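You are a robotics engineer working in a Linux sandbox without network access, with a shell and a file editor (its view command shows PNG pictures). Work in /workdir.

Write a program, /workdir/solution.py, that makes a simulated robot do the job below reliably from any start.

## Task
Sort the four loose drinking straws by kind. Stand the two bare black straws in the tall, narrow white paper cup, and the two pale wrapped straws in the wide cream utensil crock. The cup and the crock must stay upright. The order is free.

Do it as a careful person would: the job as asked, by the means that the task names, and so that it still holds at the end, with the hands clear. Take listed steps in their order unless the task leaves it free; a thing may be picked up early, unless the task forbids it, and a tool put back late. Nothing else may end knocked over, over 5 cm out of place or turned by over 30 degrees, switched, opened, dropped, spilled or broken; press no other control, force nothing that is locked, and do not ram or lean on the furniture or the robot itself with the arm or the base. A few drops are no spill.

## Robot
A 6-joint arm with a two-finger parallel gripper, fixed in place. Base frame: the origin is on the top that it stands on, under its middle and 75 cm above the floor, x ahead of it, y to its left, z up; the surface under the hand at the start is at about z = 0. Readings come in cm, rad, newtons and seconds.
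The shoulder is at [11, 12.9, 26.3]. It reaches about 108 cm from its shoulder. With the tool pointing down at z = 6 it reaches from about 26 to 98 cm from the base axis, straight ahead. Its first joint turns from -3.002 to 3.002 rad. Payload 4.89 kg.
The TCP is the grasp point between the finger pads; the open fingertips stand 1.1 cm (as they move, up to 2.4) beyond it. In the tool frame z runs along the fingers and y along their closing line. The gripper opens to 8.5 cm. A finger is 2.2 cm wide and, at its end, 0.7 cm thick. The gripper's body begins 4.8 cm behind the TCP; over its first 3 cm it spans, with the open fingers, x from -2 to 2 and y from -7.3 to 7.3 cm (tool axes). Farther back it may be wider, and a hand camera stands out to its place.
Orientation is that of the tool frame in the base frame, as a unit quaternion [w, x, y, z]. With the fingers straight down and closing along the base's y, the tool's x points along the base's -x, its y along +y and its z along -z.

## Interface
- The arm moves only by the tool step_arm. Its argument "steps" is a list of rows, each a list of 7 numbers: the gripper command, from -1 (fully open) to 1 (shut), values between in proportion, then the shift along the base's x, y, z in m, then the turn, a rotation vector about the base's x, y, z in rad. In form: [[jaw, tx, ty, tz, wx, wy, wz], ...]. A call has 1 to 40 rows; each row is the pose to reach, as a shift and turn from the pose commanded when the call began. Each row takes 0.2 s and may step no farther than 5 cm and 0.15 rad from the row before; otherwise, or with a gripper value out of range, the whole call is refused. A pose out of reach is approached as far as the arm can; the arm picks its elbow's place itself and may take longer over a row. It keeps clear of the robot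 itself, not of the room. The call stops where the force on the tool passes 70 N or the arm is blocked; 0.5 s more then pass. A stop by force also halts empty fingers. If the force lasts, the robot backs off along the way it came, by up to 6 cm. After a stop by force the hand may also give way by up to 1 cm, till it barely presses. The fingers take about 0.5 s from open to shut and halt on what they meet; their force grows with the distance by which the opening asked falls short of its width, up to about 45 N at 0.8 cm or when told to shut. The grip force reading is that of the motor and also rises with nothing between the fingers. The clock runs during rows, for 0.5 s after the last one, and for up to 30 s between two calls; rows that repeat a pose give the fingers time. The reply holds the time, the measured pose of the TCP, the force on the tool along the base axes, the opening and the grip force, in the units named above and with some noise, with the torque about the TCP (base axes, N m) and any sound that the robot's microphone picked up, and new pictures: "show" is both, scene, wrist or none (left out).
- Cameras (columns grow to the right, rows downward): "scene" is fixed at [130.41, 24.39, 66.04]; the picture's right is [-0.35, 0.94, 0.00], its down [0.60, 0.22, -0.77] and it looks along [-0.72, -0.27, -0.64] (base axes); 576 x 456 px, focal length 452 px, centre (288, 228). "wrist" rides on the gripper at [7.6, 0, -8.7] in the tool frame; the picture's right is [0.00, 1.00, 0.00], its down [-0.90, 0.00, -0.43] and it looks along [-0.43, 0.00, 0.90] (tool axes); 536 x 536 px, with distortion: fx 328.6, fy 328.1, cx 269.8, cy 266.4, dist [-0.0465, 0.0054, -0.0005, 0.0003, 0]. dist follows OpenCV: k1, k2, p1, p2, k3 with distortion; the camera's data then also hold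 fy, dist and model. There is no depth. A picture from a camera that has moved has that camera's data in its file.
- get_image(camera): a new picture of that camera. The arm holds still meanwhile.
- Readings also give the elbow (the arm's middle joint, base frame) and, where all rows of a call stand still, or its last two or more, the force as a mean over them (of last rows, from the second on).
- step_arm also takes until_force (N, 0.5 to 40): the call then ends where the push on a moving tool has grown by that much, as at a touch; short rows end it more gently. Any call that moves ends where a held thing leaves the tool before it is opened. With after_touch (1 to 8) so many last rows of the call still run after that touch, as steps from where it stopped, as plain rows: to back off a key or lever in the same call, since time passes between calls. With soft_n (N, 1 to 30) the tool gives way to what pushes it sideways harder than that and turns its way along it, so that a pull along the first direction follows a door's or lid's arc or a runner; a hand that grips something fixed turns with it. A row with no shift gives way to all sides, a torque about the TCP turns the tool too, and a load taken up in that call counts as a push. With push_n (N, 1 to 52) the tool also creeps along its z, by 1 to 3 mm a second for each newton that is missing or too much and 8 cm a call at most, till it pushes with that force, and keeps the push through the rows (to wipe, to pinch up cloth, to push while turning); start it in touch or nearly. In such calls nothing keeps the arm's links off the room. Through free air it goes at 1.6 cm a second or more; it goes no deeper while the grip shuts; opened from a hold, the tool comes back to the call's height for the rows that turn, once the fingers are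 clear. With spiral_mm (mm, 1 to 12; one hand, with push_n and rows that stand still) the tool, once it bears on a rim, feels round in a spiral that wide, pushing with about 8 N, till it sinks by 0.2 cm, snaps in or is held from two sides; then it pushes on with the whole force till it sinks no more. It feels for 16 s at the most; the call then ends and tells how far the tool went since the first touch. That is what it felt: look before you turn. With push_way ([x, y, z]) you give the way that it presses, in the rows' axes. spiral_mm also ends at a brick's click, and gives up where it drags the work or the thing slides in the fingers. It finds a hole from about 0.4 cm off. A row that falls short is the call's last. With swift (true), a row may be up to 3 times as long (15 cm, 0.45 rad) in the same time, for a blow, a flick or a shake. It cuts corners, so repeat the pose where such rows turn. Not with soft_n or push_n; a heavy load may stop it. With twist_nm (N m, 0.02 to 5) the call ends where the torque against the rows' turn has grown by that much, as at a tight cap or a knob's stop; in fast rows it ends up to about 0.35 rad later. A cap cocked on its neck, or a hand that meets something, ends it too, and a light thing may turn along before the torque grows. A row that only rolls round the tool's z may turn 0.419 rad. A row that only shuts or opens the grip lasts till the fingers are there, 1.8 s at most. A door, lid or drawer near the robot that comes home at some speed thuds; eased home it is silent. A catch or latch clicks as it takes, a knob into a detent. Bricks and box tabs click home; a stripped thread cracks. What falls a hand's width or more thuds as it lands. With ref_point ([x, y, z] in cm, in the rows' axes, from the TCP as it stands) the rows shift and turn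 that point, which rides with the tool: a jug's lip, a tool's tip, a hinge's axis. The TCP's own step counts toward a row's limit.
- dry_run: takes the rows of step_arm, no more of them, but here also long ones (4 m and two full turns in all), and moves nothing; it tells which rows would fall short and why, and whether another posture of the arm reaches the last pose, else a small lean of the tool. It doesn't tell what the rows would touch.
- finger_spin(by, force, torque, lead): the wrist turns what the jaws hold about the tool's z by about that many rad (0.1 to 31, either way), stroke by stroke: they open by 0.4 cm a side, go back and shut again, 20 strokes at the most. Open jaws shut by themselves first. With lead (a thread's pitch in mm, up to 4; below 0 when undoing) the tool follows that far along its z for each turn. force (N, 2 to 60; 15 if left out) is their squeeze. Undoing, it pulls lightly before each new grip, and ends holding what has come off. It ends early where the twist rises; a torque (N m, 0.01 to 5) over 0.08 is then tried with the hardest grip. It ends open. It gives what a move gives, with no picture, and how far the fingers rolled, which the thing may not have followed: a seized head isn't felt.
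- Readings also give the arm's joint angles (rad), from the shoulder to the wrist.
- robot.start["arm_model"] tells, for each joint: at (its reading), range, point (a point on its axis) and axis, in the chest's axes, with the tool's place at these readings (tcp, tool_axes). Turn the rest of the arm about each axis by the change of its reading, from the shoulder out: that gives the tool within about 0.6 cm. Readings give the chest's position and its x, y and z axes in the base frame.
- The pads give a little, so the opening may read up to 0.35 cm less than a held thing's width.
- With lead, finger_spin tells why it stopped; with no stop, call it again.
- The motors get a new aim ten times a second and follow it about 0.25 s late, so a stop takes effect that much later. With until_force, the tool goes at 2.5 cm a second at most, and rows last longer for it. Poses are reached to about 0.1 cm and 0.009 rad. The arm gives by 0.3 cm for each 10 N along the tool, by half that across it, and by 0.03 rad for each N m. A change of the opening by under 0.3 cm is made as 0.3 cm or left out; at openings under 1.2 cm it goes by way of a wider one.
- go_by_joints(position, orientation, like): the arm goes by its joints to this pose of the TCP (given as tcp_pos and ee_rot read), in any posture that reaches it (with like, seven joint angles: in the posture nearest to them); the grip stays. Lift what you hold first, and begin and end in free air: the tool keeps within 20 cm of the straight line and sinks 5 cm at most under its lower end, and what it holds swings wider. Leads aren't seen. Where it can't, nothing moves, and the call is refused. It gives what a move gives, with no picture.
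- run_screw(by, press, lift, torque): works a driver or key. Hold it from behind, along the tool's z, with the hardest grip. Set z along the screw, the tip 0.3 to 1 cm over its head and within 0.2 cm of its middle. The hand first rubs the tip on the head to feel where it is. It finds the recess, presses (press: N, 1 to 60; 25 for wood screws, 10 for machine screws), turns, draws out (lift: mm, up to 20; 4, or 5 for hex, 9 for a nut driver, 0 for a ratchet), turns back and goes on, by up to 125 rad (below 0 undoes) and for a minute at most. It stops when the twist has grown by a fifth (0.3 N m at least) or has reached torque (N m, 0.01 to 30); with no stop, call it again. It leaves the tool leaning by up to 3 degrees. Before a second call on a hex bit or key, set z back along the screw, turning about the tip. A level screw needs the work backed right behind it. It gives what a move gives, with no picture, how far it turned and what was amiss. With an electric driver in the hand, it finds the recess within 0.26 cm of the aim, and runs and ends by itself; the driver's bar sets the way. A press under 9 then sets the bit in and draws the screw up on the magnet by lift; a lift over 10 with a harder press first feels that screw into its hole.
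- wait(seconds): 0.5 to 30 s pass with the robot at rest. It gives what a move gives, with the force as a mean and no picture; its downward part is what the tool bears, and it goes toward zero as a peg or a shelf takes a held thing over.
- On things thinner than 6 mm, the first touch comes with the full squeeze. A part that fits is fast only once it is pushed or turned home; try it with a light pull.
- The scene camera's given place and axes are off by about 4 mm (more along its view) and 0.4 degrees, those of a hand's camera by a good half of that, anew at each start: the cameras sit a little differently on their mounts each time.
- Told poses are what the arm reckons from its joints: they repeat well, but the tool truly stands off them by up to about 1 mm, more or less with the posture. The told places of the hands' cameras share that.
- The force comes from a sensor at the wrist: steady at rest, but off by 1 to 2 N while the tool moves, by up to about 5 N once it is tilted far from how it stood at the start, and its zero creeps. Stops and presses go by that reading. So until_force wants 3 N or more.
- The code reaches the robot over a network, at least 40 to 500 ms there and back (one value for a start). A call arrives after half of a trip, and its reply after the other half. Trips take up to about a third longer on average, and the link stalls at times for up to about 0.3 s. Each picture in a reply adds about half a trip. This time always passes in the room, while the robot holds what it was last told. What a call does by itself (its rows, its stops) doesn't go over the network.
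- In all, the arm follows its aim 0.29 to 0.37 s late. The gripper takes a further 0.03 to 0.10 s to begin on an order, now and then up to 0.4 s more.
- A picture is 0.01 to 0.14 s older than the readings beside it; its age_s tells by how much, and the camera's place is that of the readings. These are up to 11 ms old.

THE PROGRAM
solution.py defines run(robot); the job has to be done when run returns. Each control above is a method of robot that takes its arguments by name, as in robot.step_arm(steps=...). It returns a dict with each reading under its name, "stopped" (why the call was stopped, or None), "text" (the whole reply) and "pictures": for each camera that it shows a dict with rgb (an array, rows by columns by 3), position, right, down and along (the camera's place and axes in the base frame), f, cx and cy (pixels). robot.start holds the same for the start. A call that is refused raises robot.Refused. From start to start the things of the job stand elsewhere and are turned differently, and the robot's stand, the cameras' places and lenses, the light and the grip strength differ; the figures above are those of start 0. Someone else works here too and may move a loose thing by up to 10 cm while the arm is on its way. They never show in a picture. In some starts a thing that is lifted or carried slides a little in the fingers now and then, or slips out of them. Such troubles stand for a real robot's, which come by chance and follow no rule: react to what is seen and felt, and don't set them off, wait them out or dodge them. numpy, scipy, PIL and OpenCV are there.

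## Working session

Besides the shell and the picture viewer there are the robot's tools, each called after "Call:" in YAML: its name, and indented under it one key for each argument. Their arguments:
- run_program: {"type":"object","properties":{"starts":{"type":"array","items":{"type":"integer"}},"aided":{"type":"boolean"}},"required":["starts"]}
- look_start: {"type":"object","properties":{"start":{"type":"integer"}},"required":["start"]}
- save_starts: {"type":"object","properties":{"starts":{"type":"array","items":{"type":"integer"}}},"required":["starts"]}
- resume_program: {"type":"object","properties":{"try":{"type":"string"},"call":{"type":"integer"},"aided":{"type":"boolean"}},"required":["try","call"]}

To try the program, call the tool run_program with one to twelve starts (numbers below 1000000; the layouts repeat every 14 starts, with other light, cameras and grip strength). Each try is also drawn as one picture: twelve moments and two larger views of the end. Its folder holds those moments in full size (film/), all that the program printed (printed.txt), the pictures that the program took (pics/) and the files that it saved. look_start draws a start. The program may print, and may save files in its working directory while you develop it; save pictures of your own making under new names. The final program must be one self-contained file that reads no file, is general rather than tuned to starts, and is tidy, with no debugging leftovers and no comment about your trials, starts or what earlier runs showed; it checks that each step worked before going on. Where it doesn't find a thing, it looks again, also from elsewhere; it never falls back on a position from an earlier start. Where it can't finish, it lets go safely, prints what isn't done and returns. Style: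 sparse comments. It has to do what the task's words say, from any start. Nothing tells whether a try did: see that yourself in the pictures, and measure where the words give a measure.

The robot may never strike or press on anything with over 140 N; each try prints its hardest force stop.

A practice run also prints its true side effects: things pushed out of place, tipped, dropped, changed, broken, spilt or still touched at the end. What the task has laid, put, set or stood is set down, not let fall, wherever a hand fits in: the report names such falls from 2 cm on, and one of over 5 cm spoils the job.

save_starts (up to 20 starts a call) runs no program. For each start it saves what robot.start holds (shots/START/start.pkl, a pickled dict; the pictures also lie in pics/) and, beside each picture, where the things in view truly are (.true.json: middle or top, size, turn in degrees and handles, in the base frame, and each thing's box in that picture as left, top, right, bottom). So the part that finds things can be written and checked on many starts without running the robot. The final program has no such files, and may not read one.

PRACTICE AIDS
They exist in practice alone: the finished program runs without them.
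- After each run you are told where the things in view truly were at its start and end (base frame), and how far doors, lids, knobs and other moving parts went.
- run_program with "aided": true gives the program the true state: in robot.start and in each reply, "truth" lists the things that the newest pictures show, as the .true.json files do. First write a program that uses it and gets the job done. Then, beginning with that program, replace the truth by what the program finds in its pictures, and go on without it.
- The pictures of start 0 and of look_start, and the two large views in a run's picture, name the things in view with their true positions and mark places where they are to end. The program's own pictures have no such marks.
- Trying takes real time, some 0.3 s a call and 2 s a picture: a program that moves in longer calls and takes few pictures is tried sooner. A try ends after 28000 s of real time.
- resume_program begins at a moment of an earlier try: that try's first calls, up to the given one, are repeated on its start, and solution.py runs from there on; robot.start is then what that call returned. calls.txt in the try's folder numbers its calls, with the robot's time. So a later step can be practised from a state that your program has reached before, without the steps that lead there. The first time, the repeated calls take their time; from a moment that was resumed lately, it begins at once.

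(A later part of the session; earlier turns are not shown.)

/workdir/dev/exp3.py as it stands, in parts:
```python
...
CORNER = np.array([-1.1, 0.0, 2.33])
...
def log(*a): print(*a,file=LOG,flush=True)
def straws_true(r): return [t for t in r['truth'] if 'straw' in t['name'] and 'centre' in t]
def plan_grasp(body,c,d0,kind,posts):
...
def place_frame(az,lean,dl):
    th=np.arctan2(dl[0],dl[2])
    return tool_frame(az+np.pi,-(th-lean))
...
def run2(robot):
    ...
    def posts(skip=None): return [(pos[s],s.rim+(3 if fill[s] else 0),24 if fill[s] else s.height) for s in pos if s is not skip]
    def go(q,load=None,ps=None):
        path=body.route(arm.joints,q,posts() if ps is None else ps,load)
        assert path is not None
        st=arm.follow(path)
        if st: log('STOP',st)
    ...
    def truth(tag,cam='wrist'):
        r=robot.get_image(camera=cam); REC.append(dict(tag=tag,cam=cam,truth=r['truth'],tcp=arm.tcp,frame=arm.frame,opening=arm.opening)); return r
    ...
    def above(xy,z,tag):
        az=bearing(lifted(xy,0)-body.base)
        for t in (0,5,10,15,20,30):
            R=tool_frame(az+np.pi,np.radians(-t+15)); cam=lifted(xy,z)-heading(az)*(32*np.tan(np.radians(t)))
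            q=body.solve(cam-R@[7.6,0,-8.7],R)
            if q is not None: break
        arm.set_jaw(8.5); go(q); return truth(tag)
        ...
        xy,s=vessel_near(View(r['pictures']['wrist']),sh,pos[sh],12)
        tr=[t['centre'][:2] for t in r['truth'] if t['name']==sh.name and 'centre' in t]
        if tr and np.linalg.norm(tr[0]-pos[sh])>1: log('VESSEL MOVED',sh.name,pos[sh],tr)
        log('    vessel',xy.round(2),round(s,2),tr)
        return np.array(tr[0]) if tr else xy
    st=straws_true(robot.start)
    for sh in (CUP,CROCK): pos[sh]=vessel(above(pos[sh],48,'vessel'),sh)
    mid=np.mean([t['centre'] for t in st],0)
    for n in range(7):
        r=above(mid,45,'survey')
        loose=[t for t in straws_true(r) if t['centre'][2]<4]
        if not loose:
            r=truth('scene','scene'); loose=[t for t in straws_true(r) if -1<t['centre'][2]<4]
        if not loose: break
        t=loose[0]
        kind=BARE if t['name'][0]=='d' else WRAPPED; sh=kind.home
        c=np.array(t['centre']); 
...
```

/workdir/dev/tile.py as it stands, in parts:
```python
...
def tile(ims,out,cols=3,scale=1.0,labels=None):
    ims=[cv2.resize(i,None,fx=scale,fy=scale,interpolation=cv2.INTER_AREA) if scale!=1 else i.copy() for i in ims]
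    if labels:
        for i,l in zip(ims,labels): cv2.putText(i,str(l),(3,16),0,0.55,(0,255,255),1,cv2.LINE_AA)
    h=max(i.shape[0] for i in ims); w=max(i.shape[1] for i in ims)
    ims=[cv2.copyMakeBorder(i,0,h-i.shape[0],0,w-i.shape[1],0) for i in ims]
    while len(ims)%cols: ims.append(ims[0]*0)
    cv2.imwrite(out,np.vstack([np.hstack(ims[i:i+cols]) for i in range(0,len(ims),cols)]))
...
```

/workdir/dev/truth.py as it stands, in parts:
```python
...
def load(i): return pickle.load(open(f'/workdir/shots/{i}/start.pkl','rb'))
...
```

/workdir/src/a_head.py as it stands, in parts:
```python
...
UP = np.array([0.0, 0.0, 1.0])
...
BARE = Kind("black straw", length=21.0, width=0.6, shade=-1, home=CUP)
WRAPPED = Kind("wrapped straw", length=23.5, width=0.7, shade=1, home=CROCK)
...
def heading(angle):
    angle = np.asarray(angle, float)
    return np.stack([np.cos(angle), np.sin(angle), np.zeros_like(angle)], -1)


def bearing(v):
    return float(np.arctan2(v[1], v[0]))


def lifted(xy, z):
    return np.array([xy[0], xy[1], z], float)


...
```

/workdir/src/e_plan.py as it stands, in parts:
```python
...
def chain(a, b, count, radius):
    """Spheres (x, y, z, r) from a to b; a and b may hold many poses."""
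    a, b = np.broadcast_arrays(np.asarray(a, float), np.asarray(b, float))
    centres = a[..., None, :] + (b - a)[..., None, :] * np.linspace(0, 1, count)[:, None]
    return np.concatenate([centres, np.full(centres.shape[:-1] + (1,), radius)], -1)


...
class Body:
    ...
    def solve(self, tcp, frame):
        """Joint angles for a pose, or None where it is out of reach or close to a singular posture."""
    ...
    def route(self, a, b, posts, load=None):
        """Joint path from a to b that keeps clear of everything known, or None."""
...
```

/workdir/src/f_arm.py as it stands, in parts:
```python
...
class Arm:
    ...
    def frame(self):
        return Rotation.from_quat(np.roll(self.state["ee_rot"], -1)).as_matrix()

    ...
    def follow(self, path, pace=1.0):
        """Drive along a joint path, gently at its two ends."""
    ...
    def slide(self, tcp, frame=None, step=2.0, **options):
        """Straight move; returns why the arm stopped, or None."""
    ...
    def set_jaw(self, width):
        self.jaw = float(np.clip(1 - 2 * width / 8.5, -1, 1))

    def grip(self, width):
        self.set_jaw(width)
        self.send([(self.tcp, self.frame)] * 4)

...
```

Call:
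run_program:
  starts: [5,6,7,8,10,11,13,14,15,16,17,19]
  aided: true

```text
start 5: the program ran to its end; ended at 201 s after 104 calls; force stops 0; side effects: none; picture: runs/006_start5/film.png
truly, at the start (base frame, cm): drinking straw middle [75.0, -2.0, 0.9], turned -180.0 degrees; paper cup top [74.2, -35.4, 0.6], turned 2.0 degrees; drinking straw middle [75.0, 12.0, 0.9], turned -180.0 degrees; wrapped straw middle [75.0, 5.0, 0.9], turned -180.0 degrees; wrapped straw middle [75.0, 19.0, 0.9], turned -180.0 degrees; paper cup middle [74.2, -35.4, 7.3], turned 2.0 degrees
truly, at the end (base frame, cm): drinking straw middle [75.1, -37.9, 10.8], turned -56.0 degrees; drinking straw middle [76.3, -36.2, 10.5], turned -46.0 degrees; wrapped straw middle [75.5, 35.7, 12.1], turned -2.0 degrees; wrapped straw middle [73.2, 40.0, 12.1], turned 60.0 degrees; bamboo tray middle [74.0, 8.5, 0.8], turned 90.0 degrees; utensil crock middle [71.6, 36.4, 8.0], turned -8.0 degrees

start 6: the program ran to its end; ended at 179 s after 104 calls; force stops 0; side effects: none; picture: runs/006_start6/film.png
truly, at the start (base frame, cm): drinking straw middle [50.1, -20.7, 0.9], turned 135.0 degrees; paper cup top [23.6, -51.2, 0.6], turned -116.0 degrees; drinking straw middle [60.0, -10.8, 0.9], turned 135.0 degrees; wrapped straw middle [55.0, -15.7, 0.9], turned 135.0 degrees; crock top [86.6, 17.7, 1.0], turned 9.0 degrees; wrapped straw middle [64.9, -5.8, 0.9], turned 135.0 degrees; paper cup middle [23.6, -51.2, 7.3], turned -116.0 degrees; bamboo tray middle [56.8, -12.5, 0.8], turned 45.0 degrees
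truly, at the end (base frame, cm): paper cup top [23.6, -51.0, 0.6], turned -116.0 degrees; wrapped straw middle [90.2, 16.4, 12.1], turned 167.0 degrees; wrapped straw middle [89.1, 20.4, 12.1], turned -142.0 degrees; bamboo tray middle [56.8, -12.5, 0.8], turned 45.0 degrees

start 7: the program ran to its end; ended at 184 s after 104 calls; force stops 0; side effects: none; picture: runs/006_start7/film.png
truly, at the start (base frame, cm): drinking straw middle [75.0, -3.2, 0.9], turned 180.0 degrees; paper cup top [82.5, -20.5, 0.6], turned -28.0 degrees; drinking straw middle [75.0, 10.8, 0.9], turned 180.0 degrees; wrapped straw middle [75.0, 3.8, 0.9], turned 180.0 degrees; wrapped straw middle [75.0, 17.8, 0.9], turned 180.0 degrees; bamboo tray middle [74.0, 7.3, 0.8], turned 90.0 degrees; paper cup middle [82.5, -20.5, 7.3], turned -28.0 degrees
truly, at the end (base frame, cm): drinking straw middle [84.0, -22.8, 10.8], turned -44.0 degrees; paper cup top [82.3, -20.4, 0.6], turned -28.0 degrees; drinking straw middle [85.0, -19.2, 10.8], turned 14.0 degrees; wrapped straw middle [69.2, 42.5, 12.1], turned 6.0 degrees; wrapped straw middle [66.3, 46.5, 12.2], turned 70.0 degrees; bamboo tray middle [74.0, 7.3, 0.8], turned 90.0 degrees; paper cup middle [82.3, -20.4, 7.3], turned -28.0 degrees

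start 8: the program ran to its end; ended at 173 s after 104 calls; force stops 0; side effects: none; picture: runs/006_start8/film.png
truly, at the start (base frame, cm): drinking straw middle [69.4, 15.5, 0.9], turned -180.0 degrees; drinking straw middle [69.4, 29.5, 0.9], turned -180.0 degrees; wrapped straw middle [69.4, 22.5, 0.9], turned -180.0 degrees; wrapped straw middle [69.4, 36.5, 0.9], turned -180.0 degrees; paper cup middle [61.6, -9.3, 7.3], turned -155.0 degrees; bamboo tray middle [68.4, 26.0, 0.8], turned 90.0 degrees
truly, at the end (base frame, cm): drinking straw middle [63.4, -11.3, 10.7], turned 139.0 degrees; paper cup top [61.6, -9.3, 0.6], turned -155.0 degrees; drinking straw middle [64.0, -7.9, 10.7], turned 20.0 degrees; wrapped straw middle [63.3, 63.6, 12.2], turned 20.0 degrees; wrapped straw middle [59.7, 66.7, 12.1], turned 80.0 degrees; bamboo tray middle [68.4, 26.0, 0.8], turned 90.0 degrees

start 10: the program ran to its end; ended at 162 s after 104 calls; force stops 0; side effects: none; picture: runs/006_start10/film.png
truly, at the start (base frame, cm): drinking straw middle [50.0, -47.5, 0.9], turned -180.0 degrees; drinking straw middle [50.0, -33.5, 0.9], turned -180.0 degrees; wrapped straw middle [50.0, -40.5, 0.9], turned -180.0 degrees; crock top [46.1, -5.4, 1.0], turned 139.0 degrees; wrapped straw middle [50.0, -26.5, 0.9], turned -180.0 degrees; utensil crock middle [46.1, -5.4, 8.0], turned 139.0 degrees; bamboo tray middle [49.0, -37.0, 0.8], turned 90.0 degrees
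truly, at the end (base frame, cm): drinking straw middle [30.1, -85.2, 10.7], turned 78.0 degrees; drinking straw middle [33.5, -84.1, 10.7], turned 135.0 degrees; wrapped straw middle [49.0, -8.0, 12.1], turned 144.0 degrees; wrapped straw middle [49.4, -3.5, 12.1], turned -158.0 degrees; bamboo tray middle [49.0, -37.0, 0.8], turned 90.0 degrees

start 11: the program crashed; ended at 3 s after 2 calls; force stops 0; side effects: none; picture: runs/006_start11/film.png
truly, at the start (base frame, cm): drinking straw middle [56.0, -5.0, 0.9], turned 90.0 degrees; paper cup top [37.0, -11.1, 0.6], turned -67.0 degrees; drinking straw middle [70.0, -5.0, 0.9], turned 90.0 degrees; wrapped straw middle [63.0, -5.0, 0.9], turned 90.0 degrees; wrapped straw middle [77.0, -5.0, 0.9], turned 90.0 degrees; paper cup middle [37.0, -11.1, 7.3], turned -67.0 degrees; bamboo tray middle [66.5, -4.0, 0.8], turned 0.0 degrees
truly, at the end (base frame, cm): drinking straw middle [56.0, -5.0, 0.9], turned 90.0 degrees; paper cup top [37.0, -11.1, 0.6], turned -67.0 degrees; drinking straw middle [70.0, -5.0, 0.9], turned 90.0 degrees; wrapped straw middle [63.0, -5.0, 0.9], turned 90.0 degrees; crock top [105.7, 7.6, 1.0], turned 126.0 degrees; wrapped straw middle [77.0, -5.0, 0.9], turned 90.0 degrees; paper cup middle [37.0, -11.1, 7.3], turned -67.0 degrees
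Traceback (most recent call last):
  File "solution.py", line 480, in run
    try: run2(robot)
         ~~~~^^^^^^^
  File "solution.py", line 523, in run2
    for sh in (CUP,CROCK): pos[sh]=vessel(above(pos[sh],48,'vessel'),sh)
                                          ~~~~~^^^^^^^^^^^^^^^^^^^^^
  File "solution.py", line 515, in above
    arm.set_jaw(8.5); go(q); return truth(tag)
                      ~~^^^
  File "solution.py", line 493, in go
    path=body.route(arm.joints,q,posts() if ps is None else ps,load)
  File "solution.py", line 360, in route
    wanted = min(3.0, self.clearance(np.array([a, b]), posts, load).min() - 0.3)
                                     ~~~~~~~~^^^^^^^^
ValueError: setting an array element with a sequence. The requested array has an inhomogeneous shape after 1 dimensions. The detected shape was (2,) + inhomogeneous part.

start 13: the program ran to its end; ended at 168 s after 104 calls; force stops 0; side effects: none; picture: runs/006_start13/film.png
truly, at the start (base frame, cm): drinking straw middle [53.5, -44.5, 0.9], turned -180.0 degrees; paper cup top [38.3, -74.1, 0.6], turned 120.0 degrees; drinking straw middle [53.5, -30.5, 0.9], turned -180.0 degrees; wrapped straw middle [53.5, -37.5, 0.9], turned -180.0 degrees; crock top [44.8, 19.4, 1.0], turned 28.0 degrees; wrapped straw middle [53.5, -23.5, 0.9], turned -180.0 degrees; paper cup middle [38.3, -74.1, 7.3], turned 120.0 degrees; bamboo tray middle [52.5, -34.0, 0.8], turned 90.0 degrees
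truly, at the end (base frame, cm): drinking straw middle [37.5, -76.7, 10.8], turned 85.0 degrees; paper cup top [38.3, -74.0, 0.6], turned 120.0 degrees; drinking straw middle [40.7, -75.4, 10.7], turned 141.0 degrees; wrapped straw middle [48.6, 18.8, 12.1], turned 180.0 degrees; crock top [44.8, 19.4, 1.0], turned 28.0 degrees; wrapped straw middle [47.1, 22.8, 12.2], turned -135.0 degrees; bamboo tray middle [52.5, -34.0, 0.8], turned 90.0 degrees

start 14: the program ran to its end; ended at 187 s after 104 calls; force stops 0; side effects: none; picture: runs/006_start14/film.png
truly, at the start (base frame, cm): drinking straw middle [56.3, -5.0, 0.9], turned 90.0 degrees; drinking straw middle [70.3, -5.0, 0.9], turned 90.0 degrees; wrapped straw middle [63.3, -5.0, 0.9], turned 90.0 degrees; wrapped straw middle [77.3, -5.0, 0.9], turned 90.0 degrees; bamboo tray middle [66.8, -4.0, 0.8], turned 0.0 degrees; paper cup middle [39.2, 6.3, 7.3], turned 135.0 degrees
truly, at the end (base frame, cm): drinking straw middle [40.0, 3.6, 10.8], turned 121.0 degrees; drinking straw middle [39.7, 9.0, 10.7], turned -111.0 degrees; wrapped straw middle [99.3, -5.7, 12.1], turned 148.0 degrees; wrapped straw middle [99.4, -1.0, 12.0], turned -151.0 degrees; bamboo tray middle [66.8, -4.0, 0.8], turned 0.0 degrees; utensil crock middle [96.3, -3.2, 8.0], turned 115.0 degrees; paper cup middle [39.2, 6.3, 7.3], turned 135.0 degrees

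start 15: the program ran to its end; ended at 179 s after 104 calls; force stops 0; side effects: none; picture: runs/006_start15/film.png
truly, at the start (base frame, cm): drinking straw middle [75.0, 1.1, 0.9], turned 180.0 degrees; paper cup top [71.0, -13.5, 0.6], turned -80.0 degrees; drinking straw middle [75.0, 15.1, 0.9], turned 180.0 degrees; wrapped straw middle [75.0, 8.1, 0.9], turned 180.0 degrees; wrapped straw middle [75.0, 22.1, 0.9], turned 180.0 degrees; utensil crock middle [61.6, 53.3, 8.0], turned 169.0 degrees; bamboo tray middle [74.0, 11.6, 0.8], turned 90.0 degrees
truly, at the end (base frame, cm): drinking straw middle [72.5, -16.1, 10.9], turned -32.0 degrees; drinking straw middle [73.4, -12.6, 10.7], turned 37.0 degrees; wrapped straw middle [65.4, 54.0, 12.1], turned 7.0 degrees; wrapped straw middle [62.4, 56.9, 12.0], turned 70.0 degrees; bamboo tray middle [74.0, 11.6, 0.8], turned 90.0 degrees; paper cup middle [70.9, -13.5, 7.3], turned -80.0 degrees

start 16: the program ran to its end; ended at 161 s after 104 calls; force stops 0; side effects: none; picture: runs/006_start16/film.png
truly, at the start (base frame, cm): drinking straw middle [60.9, -14.5, 0.9], turned 180.0 degrees; drinking straw middle [60.9, -0.5, 0.9], turned 180.0 degrees; wrapped straw middle [60.9, -7.5, 0.9], turned 180.0 degrees; wrapped straw middle [60.9, 6.5, 0.9], turned 180.0 degrees; utensil crock middle [40.9, 45.9, 8.0], turned 83.0 degrees; bamboo tray middle [59.9, -4.0, 0.8], turned 90.0 degrees
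truly, at the end (base frame, cm): drinking straw middle [43.7, -31.7, 10.7], turned 111.0 degrees; paper cup top [43.2, -29.0, 0.6], turned 70.0 degrees; drinking straw middle [46.3, -29.0, 10.9], turned 170.0 degrees; wrapped straw middle [44.4, 47.0, 12.0], turned -155.0 degrees; wrapped straw middle [41.3, 49.8, 12.1], turned -105.0 degrees; bamboo tray middle [59.9, -4.0, 0.8], turned 90.0 degrees; paper cup middle [43.2, -29.0, 7.3], turned 70.0 degrees

start 17: the program ran to its end; ended at 157 s after 104 calls; force stops 0; side effects: none; picture: runs/006_start17/film.png
truly, at the start (base frame, cm): drinking straw middle [45.2, -25.5, 0.9], turned 135.0 degrees; drinking straw middle [55.1, -15.6, 0.9], turned 135.0 degrees; wrapped straw middle [50.1, -20.6, 0.9], turned 135.0 degrees; crock top [90.9, 4.9, 1.0], turned -43.0 degrees; wrapped straw middle [60.0, -10.7, 0.9], turned 135.0 degrees; paper cup middle [17.9, -55.8, 7.3], turned 75.0 degrees; bamboo tray middle [51.9, -17.4, 0.8], turned 45.0 degrees
truly, at the end (base frame, cm): drinking straw middle [16.7, -58.0, 10.8], turned 76.0 degrees; drinking straw middle [18.3, -58.3, 10.7], turned 90.0 degrees; wrapped straw middle [94.1, 3.0, 12.1], turned 157.0 degrees; wrapped straw middle [93.9, 7.2, 12.0], turned -152.0 degrees; bamboo tray middle [51.9, -17.4, 0.8], turned 45.0 degrees

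start 19: the program ran to its end; ended at 193 s after 104 calls; force stops 0; side effects: none; picture: runs/006_start19/film.png
truly, at the start (base frame, cm): drinking straw middle [75.0, -2.0, 0.9], turned -180.0 degrees; paper cup top [74.2, -35.4, 0.6], turned 2.0 degrees; drinking straw middle [75.0, 12.0, 0.9], turned -180.0 degrees; wrapped straw middle [75.0, 5.0, 0.9], turned -180.0 degrees; wrapped straw middle [75.0, 19.0, 0.9], turned -180.0 degrees; paper cup middle [74.2, -35.4, 7.3], turned 2.0 degrees
truly, at the end (base frame, cm): drinking straw middle [75.2, -37.9, 10.8], turned -56.0 degrees; drinking straw middle [75.8, -37.0, 10.5], turned -64.0 degrees; wrapped straw middle [75.5, 35.6, 12.1], turned 0.0 degrees; wrapped straw middle [73.1, 40.0, 12.1], turned 74.0 degrees; bamboo tray middle [74.0, 8.5, 0.8], turned 90.0 degrees; utensil crock middle [71.6, 36.4, 8.0], turned -8.0 degrees
```

```bash
cd /workdir; grep -H -E "LOST|MOVED|DISPL|STOP" runs/006_*/log.txt | cut -c1-330; cat > dev/slid.py <<'E'
import sys,re,glob,numpy as np
for f in sorted(glob.glob(sys.argv[1]+'*/log.txt')):
    out=[];cur=[]
    for l in open(f):
        m=re.search(r'^\s+(lift|pre|over|in) t \S+ open (\S+) mid .*? d \[(.*?)\] \[.*?\] (\S+) (\S+)',l)
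        if m:
            d=np.array(m[3].split(),float)
            if np.linalg.norm(d)>0.22: out.append(f"{m[1]}:{d.tolist()}t{m[5]}")
    print(f.split('/')[1],' '.join(out))
E
python3 dev/slid.py runs/006_
```

```text
runs/006_start15/log.txt:VESSEL MOVED paper cup [ 69.34938061 -13.51061613] [[71.0, -13.5]]
006_start10 
006_start11 
006_start13 
006_start14 
006_start15 lift:[-0.04, -0.8, 0.0]t1 pre:[0.03, -0.72, -0.1]t78 over:[0.04, -0.69, -0.07]t78 in:[0.07, -0.67, -0.06]t78 lift:[0.01, 0.32, -0.01]t1 pre:[0.09, 0.29, -0.02]t75 over:[0.19, 0.31, -0.01]t75 in:[0.1, 0.27, -0.05]t75
006_start16 pre:[-0.26, 0.03, 0.07]t81 over:[-0.28, 0.02, 0.05]t82 in:[-0.3, 0.01, 0.05]t81
006_start17 
006_start19 in:[-0.25, 0.02, -0.07]t78 lift:[0.0, 0.67, -0.06]t1 pre:[-0.18, 0.59, -0.06]t78 over:[-0.22, 0.6, -0.03]t78 in:[-0.19, 0.57, -0.01]t78 lift:[0.05, -0.33, -0.02]t1 pre:[-0.14, -0.29, -0.09]t75 over:[-0.14, -0.35, -0.03]t75 in:[-0.17, -0.35, -0.01]t75
006_start5 lift:[0.05, 0.76, -0.02]t4 pre:[-0.03, 0.55, -0.02]t78 over:[-0.01, 0.57, -0.1]t78 in:[-0.05, 0.52, -0.04]t79 lift:[0.03, -0.34, -0.07]t2 pre:[0.03, -0.22, -0.13]t75 over:[-0.02, -0.24, -0.05]t75
006_start6 
006_start7 pre:[-0.23, -0.02, 0.11]t80 over:[-0.23, 0.01, 0.02]t79 lift:[0.01, -0.31, -0.12]t1
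006_start8 
```

```bash
cd /workdir; sed -i 's/for t in (0,5,10,15,20,30):/for t in (0,5,10,15,20,30,40):/; s/R=tool_frame(az+np.pi,np.radians(-t+15)); cam=lifted(xy,z)-/R=tool_frame(az+np.pi,np.radians(-t+(15 if t<20 else 0))); cam=lifted(xy,z)-/' dev/exp3.py; cat src/a_head.py src/b_view.py src/c_vessel.py src/e_plan.py src/f_arm.py dev/exp3.py > solution.py
```

```text
(no output)
```

Call:
run_program:
  starts: [20,21,22,23,24,25,27,28,29,30,31,32]
  aided: true

```text
start 20: the program ran to its end; ended at 183 s after 104 calls; force stops 0; side effects: none; picture: runs/007_start20/film.png
truly, at the start (base frame, cm): drinking straw middle [50.1, -20.6, 0.9], turned 135.0 degrees; drinking straw middle [60.0, -10.7, 0.9], turned 135.0 degrees; wrapped straw middle [55.0, -15.7, 0.9], turned 135.0 degrees; wrapped straw middle [64.9, -5.8, 0.9], turned 135.0 degrees; bamboo tray middle [56.8, -12.5, 0.8], turned 45.0 degrees; utensil crock middle [86.5, 17.7, 8.0], turned 9.0 degrees
truly, at the end (base frame, cm): drinking straw middle [22.6, -53.7, 10.8], turned 80.0 degrees; drinking straw middle [25.4, -53.2, 10.8], turned 125.0 degrees; wrapped straw middle [90.2, 16.4, 12.1], turned 168.0 degrees; wrapped straw middle [89.1, 20.5, 12.1], turned -141.0 degrees; bamboo tray middle [56.8, -12.5, 0.8], turned 45.0 degrees

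start 21: the program ran to its end; ended at 185 s after 104 calls; force stops 0; side effects: none; picture: runs/007_start21/film.png
truly, at the start (base frame, cm): drinking straw middle [75.0, -3.2, 0.9], turned 180.0 degrees; drinking straw middle [75.0, 10.8, 0.9], turned 180.0 degrees; wrapped straw middle [75.0, 3.8, 0.9], turned 180.0 degrees; wrapped straw middle [75.0, 17.8, 0.9], turned 180.0 degrees; utensil crock middle [65.3, 42.6, 8.0], turned 77.0 degrees
truly, at the end (base frame, cm): drinking straw middle [84.0, -22.8, 10.8], turned -45.0 degrees; drinking straw middle [85.1, -19.5, 10.8], turned 15.0 degrees; wrapped straw middle [69.4, 42.8, 12.2], turned 13.0 degrees; wrapped straw middle [66.2, 46.4, 12.0], turned 80.0 degrees; bamboo tray middle [74.0, 7.3, 0.8], turned 90.0 degrees; paper cup middle [82.4, -20.5, 7.3], turned -28.0 degrees

start 22: the program ran to its end; ended at 199 s after 104 calls; force stops 0; side effects: none; picture: runs/007_start22/film.png
truly, at the start (base frame, cm): drinking straw middle [69.4, 15.5, 0.9], turned -180.0 degrees; paper cup top [61.6, -9.3, 0.6], turned -155.0 degrees; drinking straw middle [69.4, 29.5, 0.9], turned -180.0 degrees; wrapped straw middle [69.4, 22.5, 0.9], turned -180.0 degrees; wrapped straw middle [69.4, 36.5, 0.9], turned -180.0 degrees; utensil crock middle [59.4, 62.8, 8.0], turned -18.0 degrees
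truly, at the end (base frame, cm): paper cup top [61.6, -9.3, 0.6], turned -155.0 degrees; drinking straw middle [64.0, -7.9, 10.7], turned 21.0 degrees; wrapped straw middle [63.1, 63.6, 12.1], turned 20.0 degrees; wrapped straw middle [59.7, 66.7, 12.0], turned 79.0 degrees; bamboo tray middle [68.4, 26.0, 0.8], turned 90.0 degrees

start 23: the program ran to its end; ended at 166 s after 104 calls; force stops 0; side effects: none; picture: runs/007_start23/film.png
truly, at the start (base frame, cm): drinking straw middle [50.0, -19.7, 0.9], turned -180.0 degrees; paper cup top [44.6, -36.6, 0.6], turned -147.0 degrees; drinking straw middle [50.0, -5.7, 0.9], turned -180.0 degrees; wrapped straw middle [50.0, -12.7, 0.9], turned -180.0 degrees; crock top [43.7, 44.2, 1.0], turned 148.0 degrees; wrapped straw middle [50.0, 1.3, 0.9], turned -180.0 degrees; bamboo tray middle [49.0, -9.2, 0.8], turned 90.0 degrees; paper cup middle [44.6, -36.6, 7.3], turned -147.0 degrees
truly, at the end (base frame, cm): drinking straw middle [44.9, -39.1, 10.8], turned 107.0 degrees; paper cup top [44.5, -36.4, 0.6], turned -147.0 degrees; drinking straw middle [47.2, -36.6, 10.8], turned 164.0 degrees; wrapped straw middle [47.4, 45.5, 12.1], turned -155.0 degrees; crock top [43.7, 44.2, 1.0], turned 148.0 degrees; wrapped straw middle [44.1, 47.9, 12.1], turned -104.0 degrees; bamboo tray middle [49.0, -9.2, 0.8], turned 90.0 degrees; paper cup middle [44.5, -36.4, 7.3], turned -147.0 degrees

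start 24: the program ran to its end; ended at 172 s after 104 calls; force stops 0; side effects: none; picture: runs/007_start24/film.png
truly, at the start (base frame, cm): drinking straw middle [50.0, -47.5, 0.9], turned -180.0 degrees; drinking straw middle [50.0, -33.5, 0.9], turned -180.0 degrees; wrapped straw middle [50.0, -40.5, 0.9], turned -180.0 degrees; crock top [46.1, -5.4, 1.0], turned 139.0 degrees; wrapped straw middle [50.0, -26.5, 0.9], turned -180.0 degrees; utensil crock middle [46.1, -5.4, 8.0], turned 139.0 degrees
truly, at the end (base frame, cm): drinking straw middle [30.0, -85.3, 10.8], turned 78.0 degrees; drinking straw middle [33.4, -84.3, 10.7], turned 137.0 degrees; wrapped straw middle [48.9, -8.0, 12.0], turned 146.0 degrees; wrapped straw middle [49.4, -3.6, 12.1], turned -160.0 degrees; bamboo tray middle [49.0, -37.0, 0.8], turned 90.0 degrees

start 25: the program crashed; ended at 106 s after 63 calls; force stops 0; side effects: wrapped straw is still touched; picture: runs/007_start25/film.png
truly, at the start (base frame, cm): drinking straw middle [56.0, -5.0, 0.9], turned 90.0 degrees; paper cup top [37.0, -11.1, 0.6], turned -67.0 degrees; drinking straw middle [70.0, -5.0, 0.9], turned 90.0 degrees; wrapped straw middle [63.0, -5.0, 0.9], turned 90.0 degrees; wrapped straw middle [77.0, -5.0, 0.9], turned 90.0 degrees; paper cup middle [37.0, -11.1, 7.3], turned -67.0 degrees; bamboo tray middle [66.5, -4.0, 0.8], turned 0.0 degrees
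truly, at the end (base frame, cm): drinking straw middle [38.7, -8.9, 10.8], turned -141.0 degrees; wrapped straw middle [63.0, -5.0, 5.9], turned 90.0 degrees; wrapped straw middle [77.0, -5.0, 0.9], turned 90.0 degrees; bamboo tray middle [66.5, -4.0, 0.8], turned 0.0 degrees; paper cup middle [36.9, -11.1, 7.3], turned -67.0 degrees
Traceback (most recent call last):
  File "solution.py", line 480, in run
    try: run2(robot)
         ~~~~^^^^^^^
  File "solution.py", line 566, in run2
    cost,az,R2,ps,q2,cl,da=best; log('    place da',da,'cl',round(cl,1),q2[0].round(2))
    ^^^^^^^^^^^^^^^^^^^^^^
TypeError: cannot unpack non-iterable NoneType object

start 27: the program ran to its end; ended at 188 s after 104 calls; force stops 0; side effects: none; picture: runs/007_start27/film.png
truly, at the start (base frame, cm): drinking straw middle [53.5, -44.5, 0.9], turned -180.0 degrees; drinking straw middle [53.5, -30.5, 0.9], turned -180.0 degrees; wrapped straw middle [53.5, -37.5, 0.9], turned -180.0 degrees; wrapped straw middle [53.5, -23.5, 0.9], turned -180.0 degrees; bamboo tray middle [52.5, -34.0, 0.8], turned 90.0 degrees; paper cup middle [38.3, -74.1, 7.3], turned 120.0 degrees
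truly, at the end (base frame, cm): drinking straw middle [37.4, -76.6, 10.8], turned 83.0 degrees; drinking straw middle [40.9, -75.5, 10.9], turned 141.0 degrees; wrapped straw middle [48.6, 18.8, 12.1], turned 179.0 degrees; wrapped straw middle [46.9, 22.6, 12.0], turned -132.0 degrees; bamboo tray middle [52.5, -34.0, 0.8], turned 90.0 degrees

start 28: the program ran to its end; ended at 180 s after 104 calls; force stops 0; side effects: none; picture: runs/007_start28/film.png
truly, at the start (base frame, cm): drinking straw middle [56.3, -5.0, 0.9], turned 90.0 degrees; drinking straw middle [70.3, -5.0, 0.9], turned 90.0 degrees; wrapped straw middle [63.3, -5.0, 0.9], turned 90.0 degrees; wrapped straw middle [77.3, -5.0, 0.9], turned 90.0 degrees; paper cup middle [39.2, 6.3, 7.3], turned 135.0 degrees
truly, at the end (base frame, cm): drinking straw middle [40.0, 3.6, 10.8], turned 118.0 degrees; drinking straw middle [39.6, 9.0, 10.8], turned -110.0 degrees; wrapped straw middle [99.2, -5.8, 12.1], turned 148.0 degrees; wrapped straw middle [99.4, -0.9, 12.1], turned -149.0 degrees; bamboo tray middle [66.8, -4.0, 0.8], turned 0.0 degrees; utensil crock middle [96.3, -3.2, 8.0], turned 115.0 degrees; paper cup middle [39.2, 6.3, 7.3], turned 135.0 degrees

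start 29: the program ran to its end; ended at 218 s after 104 calls; force stops 0; side effects: none; picture: runs/007_start29/film.png
truly, at the start (base frame, cm): drinking straw middle [75.0, 1.1, 0.9], turned 180.0 degrees; paper cup top [71.0, -13.5, 0.6], turned -80.0 degrees; drinking straw middle [75.0, 15.1, 0.9], turned 180.0 degrees; wrapped straw middle [75.0, 8.1, 0.9], turned 180.0 degrees; wrapped straw middle [75.0, 22.1, 0.9], turned 180.0 degrees; utensil crock middle [61.6, 53.3, 8.0], turned 169.0 degrees; bamboo tray middle [74.0, 11.6, 0.8], turned 90.0 degrees
truly, at the end (base frame, cm): drinking straw middle [72.5, -15.7, 10.8], turned -39.0 degrees; paper cup top [70.8, -13.5, 0.6], turned -80.0 degrees; drinking straw middle [73.3, -12.3, 10.8], turned 21.0 degrees; wrapped straw middle [65.4, 54.3, 12.1], turned 22.0 degrees; wrapped straw middle [62.3, 57.0, 12.1], turned 71.0 degrees; bamboo tray middle [74.0, 11.6, 0.8], turned 90.0 degrees; paper cup middle [70.8, -13.5, 7.3], turned -80.0 degrees

start 30: the program ran to its end; ended at 155 s after 104 calls; force stops 0; side effects: none; picture: runs/007_start30/film.png
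truly, at the start (base frame, cm): drinking straw middle [60.9, -14.5, 0.9], turned -180.0 degrees; paper cup top [43.3, -29.1, 0.6], turned 70.0 degrees; drinking straw middle [60.9, -0.5, 0.9], turned -180.0 degrees; wrapped straw middle [60.9, -7.5, 0.9], turned -180.0 degrees; wrapped straw middle [60.9, 6.5, 0.9], turned -180.0 degrees; paper cup middle [43.3, -29.1, 7.3], turned 70.0 degrees; bamboo tray middle [59.9, -4.0, 0.8], turned 90.0 degrees
truly, at the end (base frame, cm): drinking straw middle [43.8, -31.7, 10.7], turned 110.0 degrees; paper cup top [43.3, -29.0, 0.6], turned 70.0 degrees; drinking straw middle [46.0, -29.0, 10.7], turned 173.0 degrees; wrapped straw middle [44.6, 47.1, 12.2], turned -156.0 degrees; wrapped straw middle [41.2, 49.9, 12.1], turned -105.0 degrees; bamboo tray middle [59.9, -4.0, 0.8], turned 90.0 degrees; paper cup middle [43.3, -29.0, 7.3], turned 70.0 degrees

start 31: the program ran to its end; ended at 219 s after 104 calls; force stops 0; side effects: none; picture: runs/007_start31/film.png
truly, at the start (base frame, cm): drinking straw middle [45.2, -25.5, 0.9], turned 135.0 degrees; drinking straw middle [55.1, -15.6, 0.9], turned 135.0 degrees; wrapped straw middle [50.1, -20.6, 0.9], turned 135.0 degrees; wrapped straw middle [60.0, -10.7, 0.9], turned 135.0 degrees
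truly, at the end (base frame, cm): drinking straw middle [16.5, -58.1, 10.7], turned 70.0 degrees; drinking straw middle [18.4, -58.5, 10.8], turned 88.0 degrees; wrapped straw middle [94.0, 2.7, 12.1], turned 154.0 degrees; wrapped straw middle [94.1, 7.2, 12.1], turned -150.0 degrees; bamboo tray middle [51.9, -17.4, 0.8], turned 45.0 degrees

start 32: the program ran to its end; ended at 172 s after 104 calls; force stops 0; side effects: none; picture: runs/007_start32/film.png
truly, at the start (base frame, cm): drinking straw middle [50.0, -34.8, 0.9], turned -180.0 degrees; drinking straw middle [50.0, -20.8, 0.9], turned -180.0 degrees; wrapped straw middle [50.0, -27.8, 0.9], turned -180.0 degrees; wrapped straw middle [50.0, -13.8, 0.9], turned -180.0 degrees; bamboo tray middle [49.0, -24.3, 0.8], turned 90.0 degrees; utensil crock middle [51.1, 6.9, 8.0], turned 70.0 degrees
truly, at the end (base frame, cm): drinking straw middle [38.3, -75.7, 10.8], turned 84.0 degrees; drinking straw middle [41.5, -74.4, 10.8], turned 142.0 degrees; wrapped straw middle [54.4, 4.9, 12.1], turned 157.0 degrees; wrapped straw middle [53.7, 9.7, 12.0], turned -143.0 degrees; bamboo tray middle [49.0, -24.3, 0.8], turned 90.0 degrees; utensil crock middle [51.1, 6.9, 8.0], turned 70.0 degrees
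```

```bash
cd /workdir; grep -H -E "LOST|MOVED|DISPL|STOP" runs/007_*/log.txt | cut -c1-330; sed -i 's/np.linalg.norm(d)>0.22/np.linalg.norm(d[[0,2]])>0.25/' dev/slid.py; python3 dev/slid.py runs/007_
```

```text
runs/007_start22/log.txt:VESSEL MOVED paper cup [ 60.21350412 -11.71627477] [[61.6, -9.3]]
runs/007_start25/log.txt:VESSEL MOVED utensil crock [105.74749343   9.20188239] [[105.7, 7.6]]
runs/007_start28/log.txt:VESSEL MOVED utensil crock [97.64647355 -2.81122092] [[96.3, -3.2]]
runs/007_start29/log.txt:VESSEL MOVED paper cup [ 71.81894818 -12.32556269] [[71.0, -13.5]]
007_start20 
007_start21 pre:[-0.26, -0.16, 0.02]t81 pre:[-0.25, -0.07, -0.08]t78
007_start22 
007_start23 
007_start24 
007_start25 
007_start27 in:[-0.38, 0.11, -0.13]t81
007_start28 
007_start29 
007_start30 
007_start31 
007_start32 
```

```bash
cd /workdir; ls src dev; cat > dev/rec.py <<'E'
import glob,pickle,os,json,cv2,numpy as np
def loadpic(path):
    p=json.load(open(path[:-4]+'.json')); p['rgb']=cv2.imread(path)[:,:,::-1].copy(); return p
def records(pattern,tags=None):
    for d in sorted(glob.glob('/workdir/runs/'+pattern)):
        if not os.path.exists(d+'/rec.pkl'): continue
        R=pickle.load(open(d+'/rec.pkl','rb'))
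        fs=[f for f in sorted(glob.glob(d+'/pics/*.png')) if not os.path.basename(f).startswith('000_')]
        if len(fs)!=len(R): print('mismatch',d,len(fs),len(R)); continue
        for r,f in zip(R,fs):
            r['file']=f; r['name']=os.path.basename(d)+'/'+os.path.basename(f)[:3]
            if tags is None or r['tag'] in tags: yield r
E
python3 - <<'E'
import sys; sys.path.insert(0,'/workdir/dev')
from rec import *; from tile import tile
rs=list(records('007_*',['inspect']))
sel=rs[0:4]+rs[8:12]+rs[22:30]
ims=[cv2.imread(r['file'])[60:340,130:410] for r in sel]
ims+= [cv2.resize(cv2.imread(f),(280,280),interpolation=cv2.INTER_AREA) for f in sorted(glob.glob('runs/005_start1/pics/*.png'))[15:19]]
tile(ims,'dev/t.png',5,1.0,[r['name'][4:] for r in sel]+['s1']*4)
E
```

```text
dev:
cam0.py
exp1.py
exp2.py
exp3.py
lib0.py
m_s0.png
m_s1.png
m_w0.png
m_w1.png
mont.py
slid.py
t.png
t1.py
t2.py
t3.py
tile.py
truth.py

src:
a_head.py
b_view.py
c_vessel.py
e_plan.py
f_arm.py
```

View /workdir/dev/t.png

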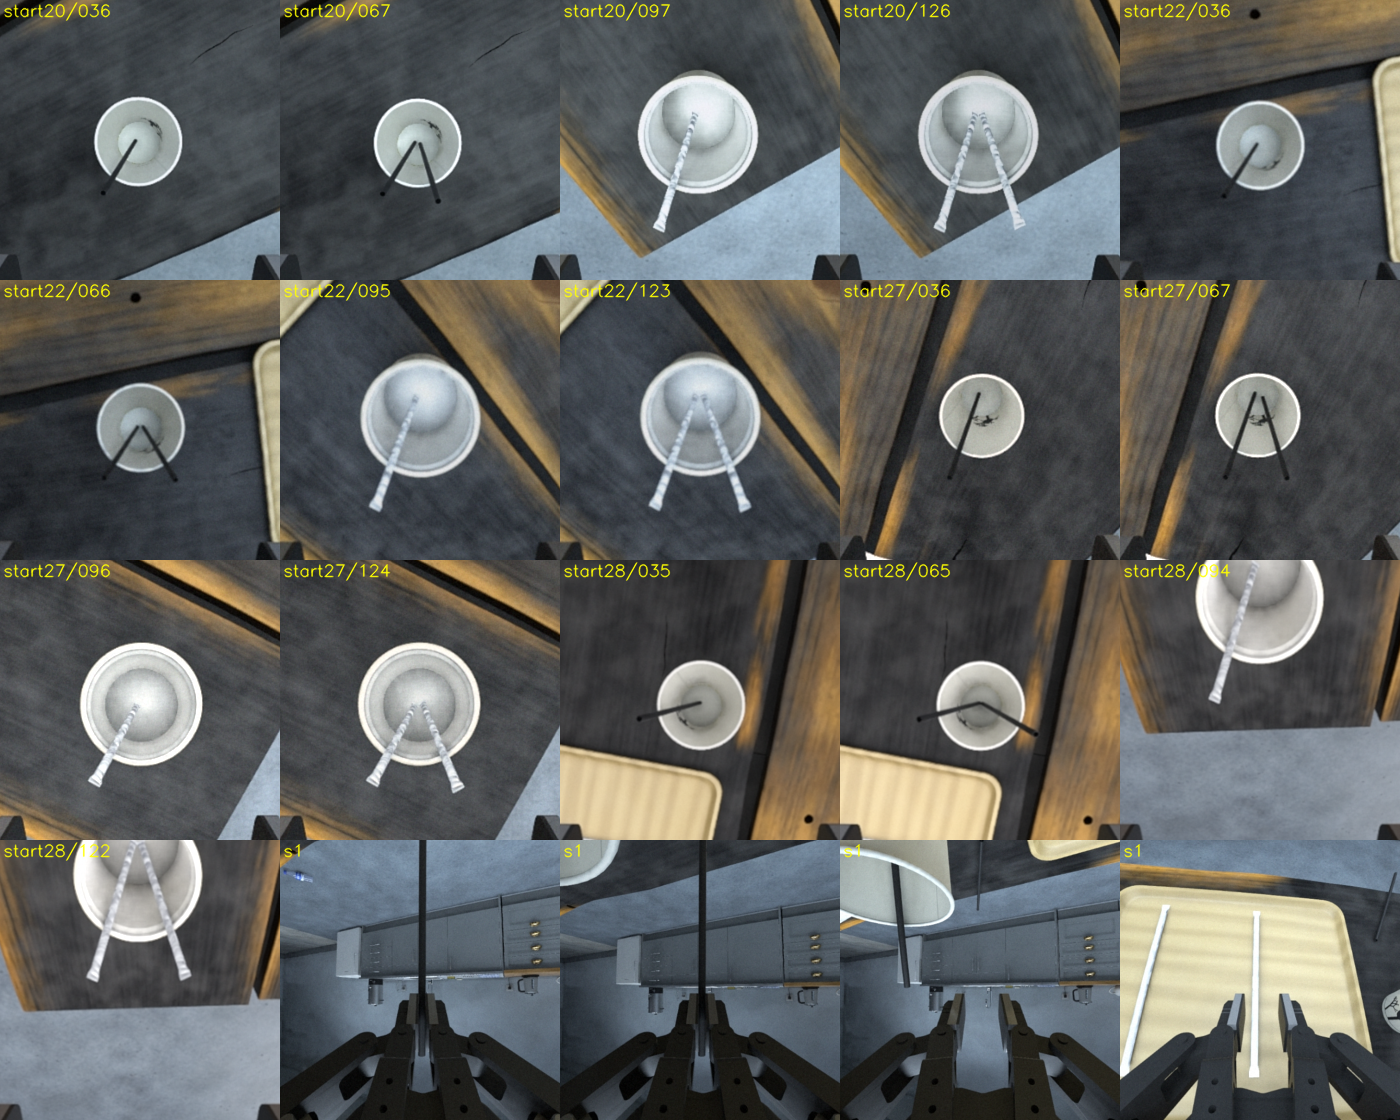

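```bash
cd /workdir; python3 - <<'E'
s=open('dev/exp3.py').read()
head=s[:s.index("    for n in range(7):")]
body='''    rng=np.random.default_rng(int(abs(robot.start['tcp_pos'][0])*100))
    truth('first','scene')
    for t in st:
        kind=BARE if t['name'][0]=='d' else WRAPPED; sh=kind.home
        r=above(mid,45,'survey')
        t=min(straws_true(r),key=lambda u:np.linalg.norm(np.array(u['centre'])-t['centre']))
        c=np.array(t['centre'])
        b=plan_grasp(body,c,heading(np.radians(t['yaw'])),kind,posts())
        if b is None: continue
        cost,g,d,R,qs,tilt,roll,cl=b
        arm.set_jaw(2.6); go(qs[1])
        arm.slide(lifted(g,1.8)-R@CORNER,R)
        arm.slide(lifted(g,-0.6)-R@CORNER,R,step=0.25,until_force=3)
        arm.slide(arm.tcp+UP*0.1); arm.grip(0.0)
        dl=d@arm.frame; tip=(lifted(g,c[2])+d*17.8-arm.tcp)@arm.frame
        load=chain(tip-dl*kind.length,tip,10,0.6)
        arm.slide(arm.tcp+UP*5)
        az=bearing(lifted(pos[sh],0)-body.base); R2=place_frame(az,0.05,dl)
        q=body.solve(lifted(pos[sh],sh.height+4)-heading(az)*4-R2@tip,R2)
        path=body.route(arm.joints,q,posts(),load)
        k=int(len(path)*rng.uniform(0.3,0.85))
        arm.follow(path[:k]); at=arm.tcp+arm.frame@load[:,:3].mean(0); arm.grip(3)
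        robot.wait(seconds=3)
        r=above(at[:2],45,'fallen')
        near=sorted(straws_true(r),key=lambda u:np.linalg.norm(np.array(u['centre'])[:2]-at[:2])+(100 if u['name']!=t['name'] or any(np.linalg.norm(np.array(u['centre'])-w['centre'])<0.3 for w in st) else 0))
        log('dropped',kind.name,'at',at.round(1),'->',[(u['name'][0],u['centre'],u['yaw'],u['foot_top_z']) for u in near[:1]])
        truth('fallen','scene')
        if near:
            u=near[0]; b=plan_grasp(body,np.array(u['centre']),heading(np.radians(u['yaw'])),kind,posts())
            if b is not None:
                arm.set_jaw(2.6); go(b[4][1]); truth('fallen_pre')
    above(mid,55,'fallen'); truth('fallen','scene')
'''
open('dev/exp4.py','w').write(head+body)
E
cat src/a_head.py src/b_view.py src/c_vessel.py src/e_plan.py src/f_arm.py dev/exp4.py > solution.py
```

```text
(no output)
```

Call:
run_program:
  starts: [2,9,13,17,22,33]
  aided: true

```text
start 2: the program ran to its end; ended at 147 s after 72 calls; force stops 0; side effects: wrapped straw was dropped, not set down; straw was dropped, not set down; wrapped straw was dropped, not set down; straw was dropped, not set down; picture: runs/008_start2/film.png
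truly, at the start (base frame, cm): drinking straw middle [60.9, -14.5, 0.9], turned 180.0 degrees; drinking straw middle [60.9, -0.5, 0.9], turned 180.0 degrees; wrapped straw middle [60.9, -7.5, 0.9], turned 180.0 degrees; wrapped straw middle [60.9, 6.5, 0.9], turned 180.0 degrees; bamboo tray middle [59.9, -4.0, 0.8], turned 90.0 degrees; utensil crock middle [40.9, 45.9, 8.0], turned 83.0 degrees
truly, at the end (base frame, cm): drinking straw middle [56.7, -17.0, 0.9], turned 168.0 degrees; drinking straw middle [56.8, -31.2, 0.3], turned 136.0 degrees; wrapped straw middle [56.0, 23.3, 0.3], turned -159.0 degrees; wrapped straw middle [54.9, 24.9, 0.3], turned -164.0 degrees; bamboo tray middle [59.9, -4.0, 0.8], turned 90.0 degrees

start 9: the program ran to its end; ended at 140 s after 72 calls; force stops 0; side effects: straw was dropped, not set down; straw was dropped, not set down; wrapped straw was dropped, not set down; picture: runs/008_start9/film.png
truly, at the start (base frame, cm): drinking straw middle [50.0, -19.7, 0.9], turned -180.0 degrees; drinking straw middle [50.0, -5.7, 0.9], turned -180.0 degrees; wrapped straw middle [50.0, -12.7, 0.9], turned -180.0 degrees; wrapped straw middle [50.0, 1.3, 0.9], turned -180.0 degrees; bamboo tray middle [49.0, -9.2, 0.8], turned 90.0 degrees
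truly, at the end (base frame, cm): drinking straw middle [53.7, -34.6, 0.3], turned 151.0 degrees; drinking straw middle [53.9, -38.8, 0.3], turned 143.0 degrees; wrapped straw middle [48.7, -1.2, 0.9], turned -173.0 degrees; wrapped straw middle [50.0, 1.3, 0.9], turned -180.0 degrees; bamboo tray middle [49.0, -9.2, 0.8], turned 90.0 degrees

start 13: the program ran to its end; ended at 151 s after 72 calls; force stops 0; side effects: wrapped straw was dropped, not set down; straw was dropped, not set down; wrapped straw was dropped, not set down; picture: runs/008_start13/film.png
truly, at the start (base frame, cm): drinking straw middle [53.5, -44.5, 0.9], turned -180.0 degrees; paper cup top [38.3, -74.1, 0.6], turned 120.0 degrees; drinking straw middle [53.5, -30.5, 0.9], turned -180.0 degrees; wrapped straw middle [53.5, -37.5, 0.9], turned -180.0 degrees; crock top [44.8, 19.4, 1.0], turned 28.0 degrees; wrapped straw middle [53.5, -23.5, 0.9], turned -180.0 degrees; paper cup middle [38.3, -74.1, 7.3], turned 120.0 degrees; bamboo tray middle [52.5, -34.0, 0.8], turned 90.0 degrees
truly, at the end (base frame, cm): drinking straw middle [51.3, -67.6, 0.3], turned 142.0 degrees; paper cup top [38.3, -74.1, 0.6], turned 120.0 degrees; drinking straw middle [46.4, -56.7, 1.2], turned 147.0 degrees; wrapped straw middle [60.5, 0.0, 0.3], turned -172.0 degrees; crock top [44.8, 19.4, 1.0], turned 28.0 degrees; wrapped straw middle [53.3, -10.4, 0.3], turned -179.0 degrees; bamboo tray middle [52.5, -34.0, 0.8], turned 90.0 degrees

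start 17: the program ran to its end; ended at 126 s after 72 calls; force stops 0; side effects: wrapped straw was dropped, not set down; wrapped straw was dropped, not set down; picture: runs/008_start17/film.png
truly, at the start (base frame, cm): drinking straw middle [45.2, -25.5, 0.9], turned 135.0 degrees; drinking straw middle [55.1, -15.6, 0.9], turned 135.0 degrees; wrapped straw middle [50.1, -20.6, 0.9], turned 135.0 degrees; crock top [90.9, 4.9, 1.0], turned -43.0 degrees; wrapped straw middle [60.0, -10.7, 0.9], turned 135.0 degrees; paper cup middle [17.9, -55.8, 7.3], turned 75.0 degrees; bamboo tray middle [51.9, -17.4, 0.8], turned 45.0 degrees
truly, at the end (base frame, cm): drinking straw middle [33.6, -38.8, 0.3], turned 113.0 degrees; drinking straw middle [36.9, -33.6, 0.3], turned 118.0 degrees; wrapped straw middle [65.2, -13.0, 0.9], turned 163.0 degrees; wrapped straw middle [70.7, -3.7, 0.3], turned 145.0 degrees; bamboo tray middle [51.9, -17.4, 0.8], turned 45.0 degrees

start 22: the program ran to its end; ended at 179 s after 72 calls; force stops 0; side effects: wrapped straw was dropped, not set down; straw was dropped, not set down; wrapped straw was dropped, not set down; picture: runs/008_start22/film.png
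truly, at the start (base frame, cm): drinking straw middle [69.4, 15.5, 0.9], turned -180.0 degrees; paper cup top [61.6, -9.3, 0.6], turned -155.0 degrees; drinking straw middle [69.4, 29.5, 0.9], turned -180.0 degrees; wrapped straw middle [69.4, 22.5, 0.9], turned -180.0 degrees; wrapped straw middle [69.4, 36.5, 0.9], turned -180.0 degrees; utensil crock middle [59.4, 62.8, 8.0], turned -18.0 degrees
truly, at the end (base frame, cm): drinking straw middle [72.2, -7.7, 0.3], turned 157.0 degrees; paper cup top [61.6, -9.3, 0.6], turned -155.0 degrees; drinking straw middle [60.9, 12.0, 1.7], turned 102.0 degrees; wrapped straw middle [68.0, 28.1, 0.9], turned 167.0 degrees; wrapped straw middle [58.1, 54.0, 0.3], turned 143.0 degrees; bamboo tray middle [68.4, 26.0, 0.8], turned 90.0 degrees

start 33: the program ran to its end; ended at 174 s after 68 calls; force stops 0; side effects: straw was dropped, not set down; straw was dropped, not set down; picture: runs/008_start33/film.png
truly, at the start (base frame, cm): drinking straw middle [75.0, -2.0, 0.9], turned 180.0 degrees; paper cup top [74.2, -35.4, 0.6], turned 2.0 degrees; drinking straw middle [75.0, 12.0, 0.9], turned 180.0 degrees; wrapped straw middle [75.0, 5.0, 0.9], turned 180.0 degrees; wrapped straw middle [75.0, 19.0, 0.9], turned 180.0 degrees; utensil crock middle [71.6, 36.4, 8.0], turned -9.0 degrees; bamboo tray middle [74.0, 8.5, 0.8], turned 90.0 degrees
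truly, at the end (base frame, cm): drinking straw middle [69.1, -25.5, 0.3], turned -131.0 degrees; paper cup top [74.2, -35.4, 0.6], turned 2.0 degrees; drinking straw middle [70.0, -18.8, 0.3], turned -135.0 degrees; wrapped straw middle [71.9, 34.9, 10.7], turned -84.0 degrees; wrapped straw middle [67.8, 19.9, 1.6], turned 125.0 degrees; bamboo tray middle [74.0, 8.5, 0.8], turned 90.0 degrees
```

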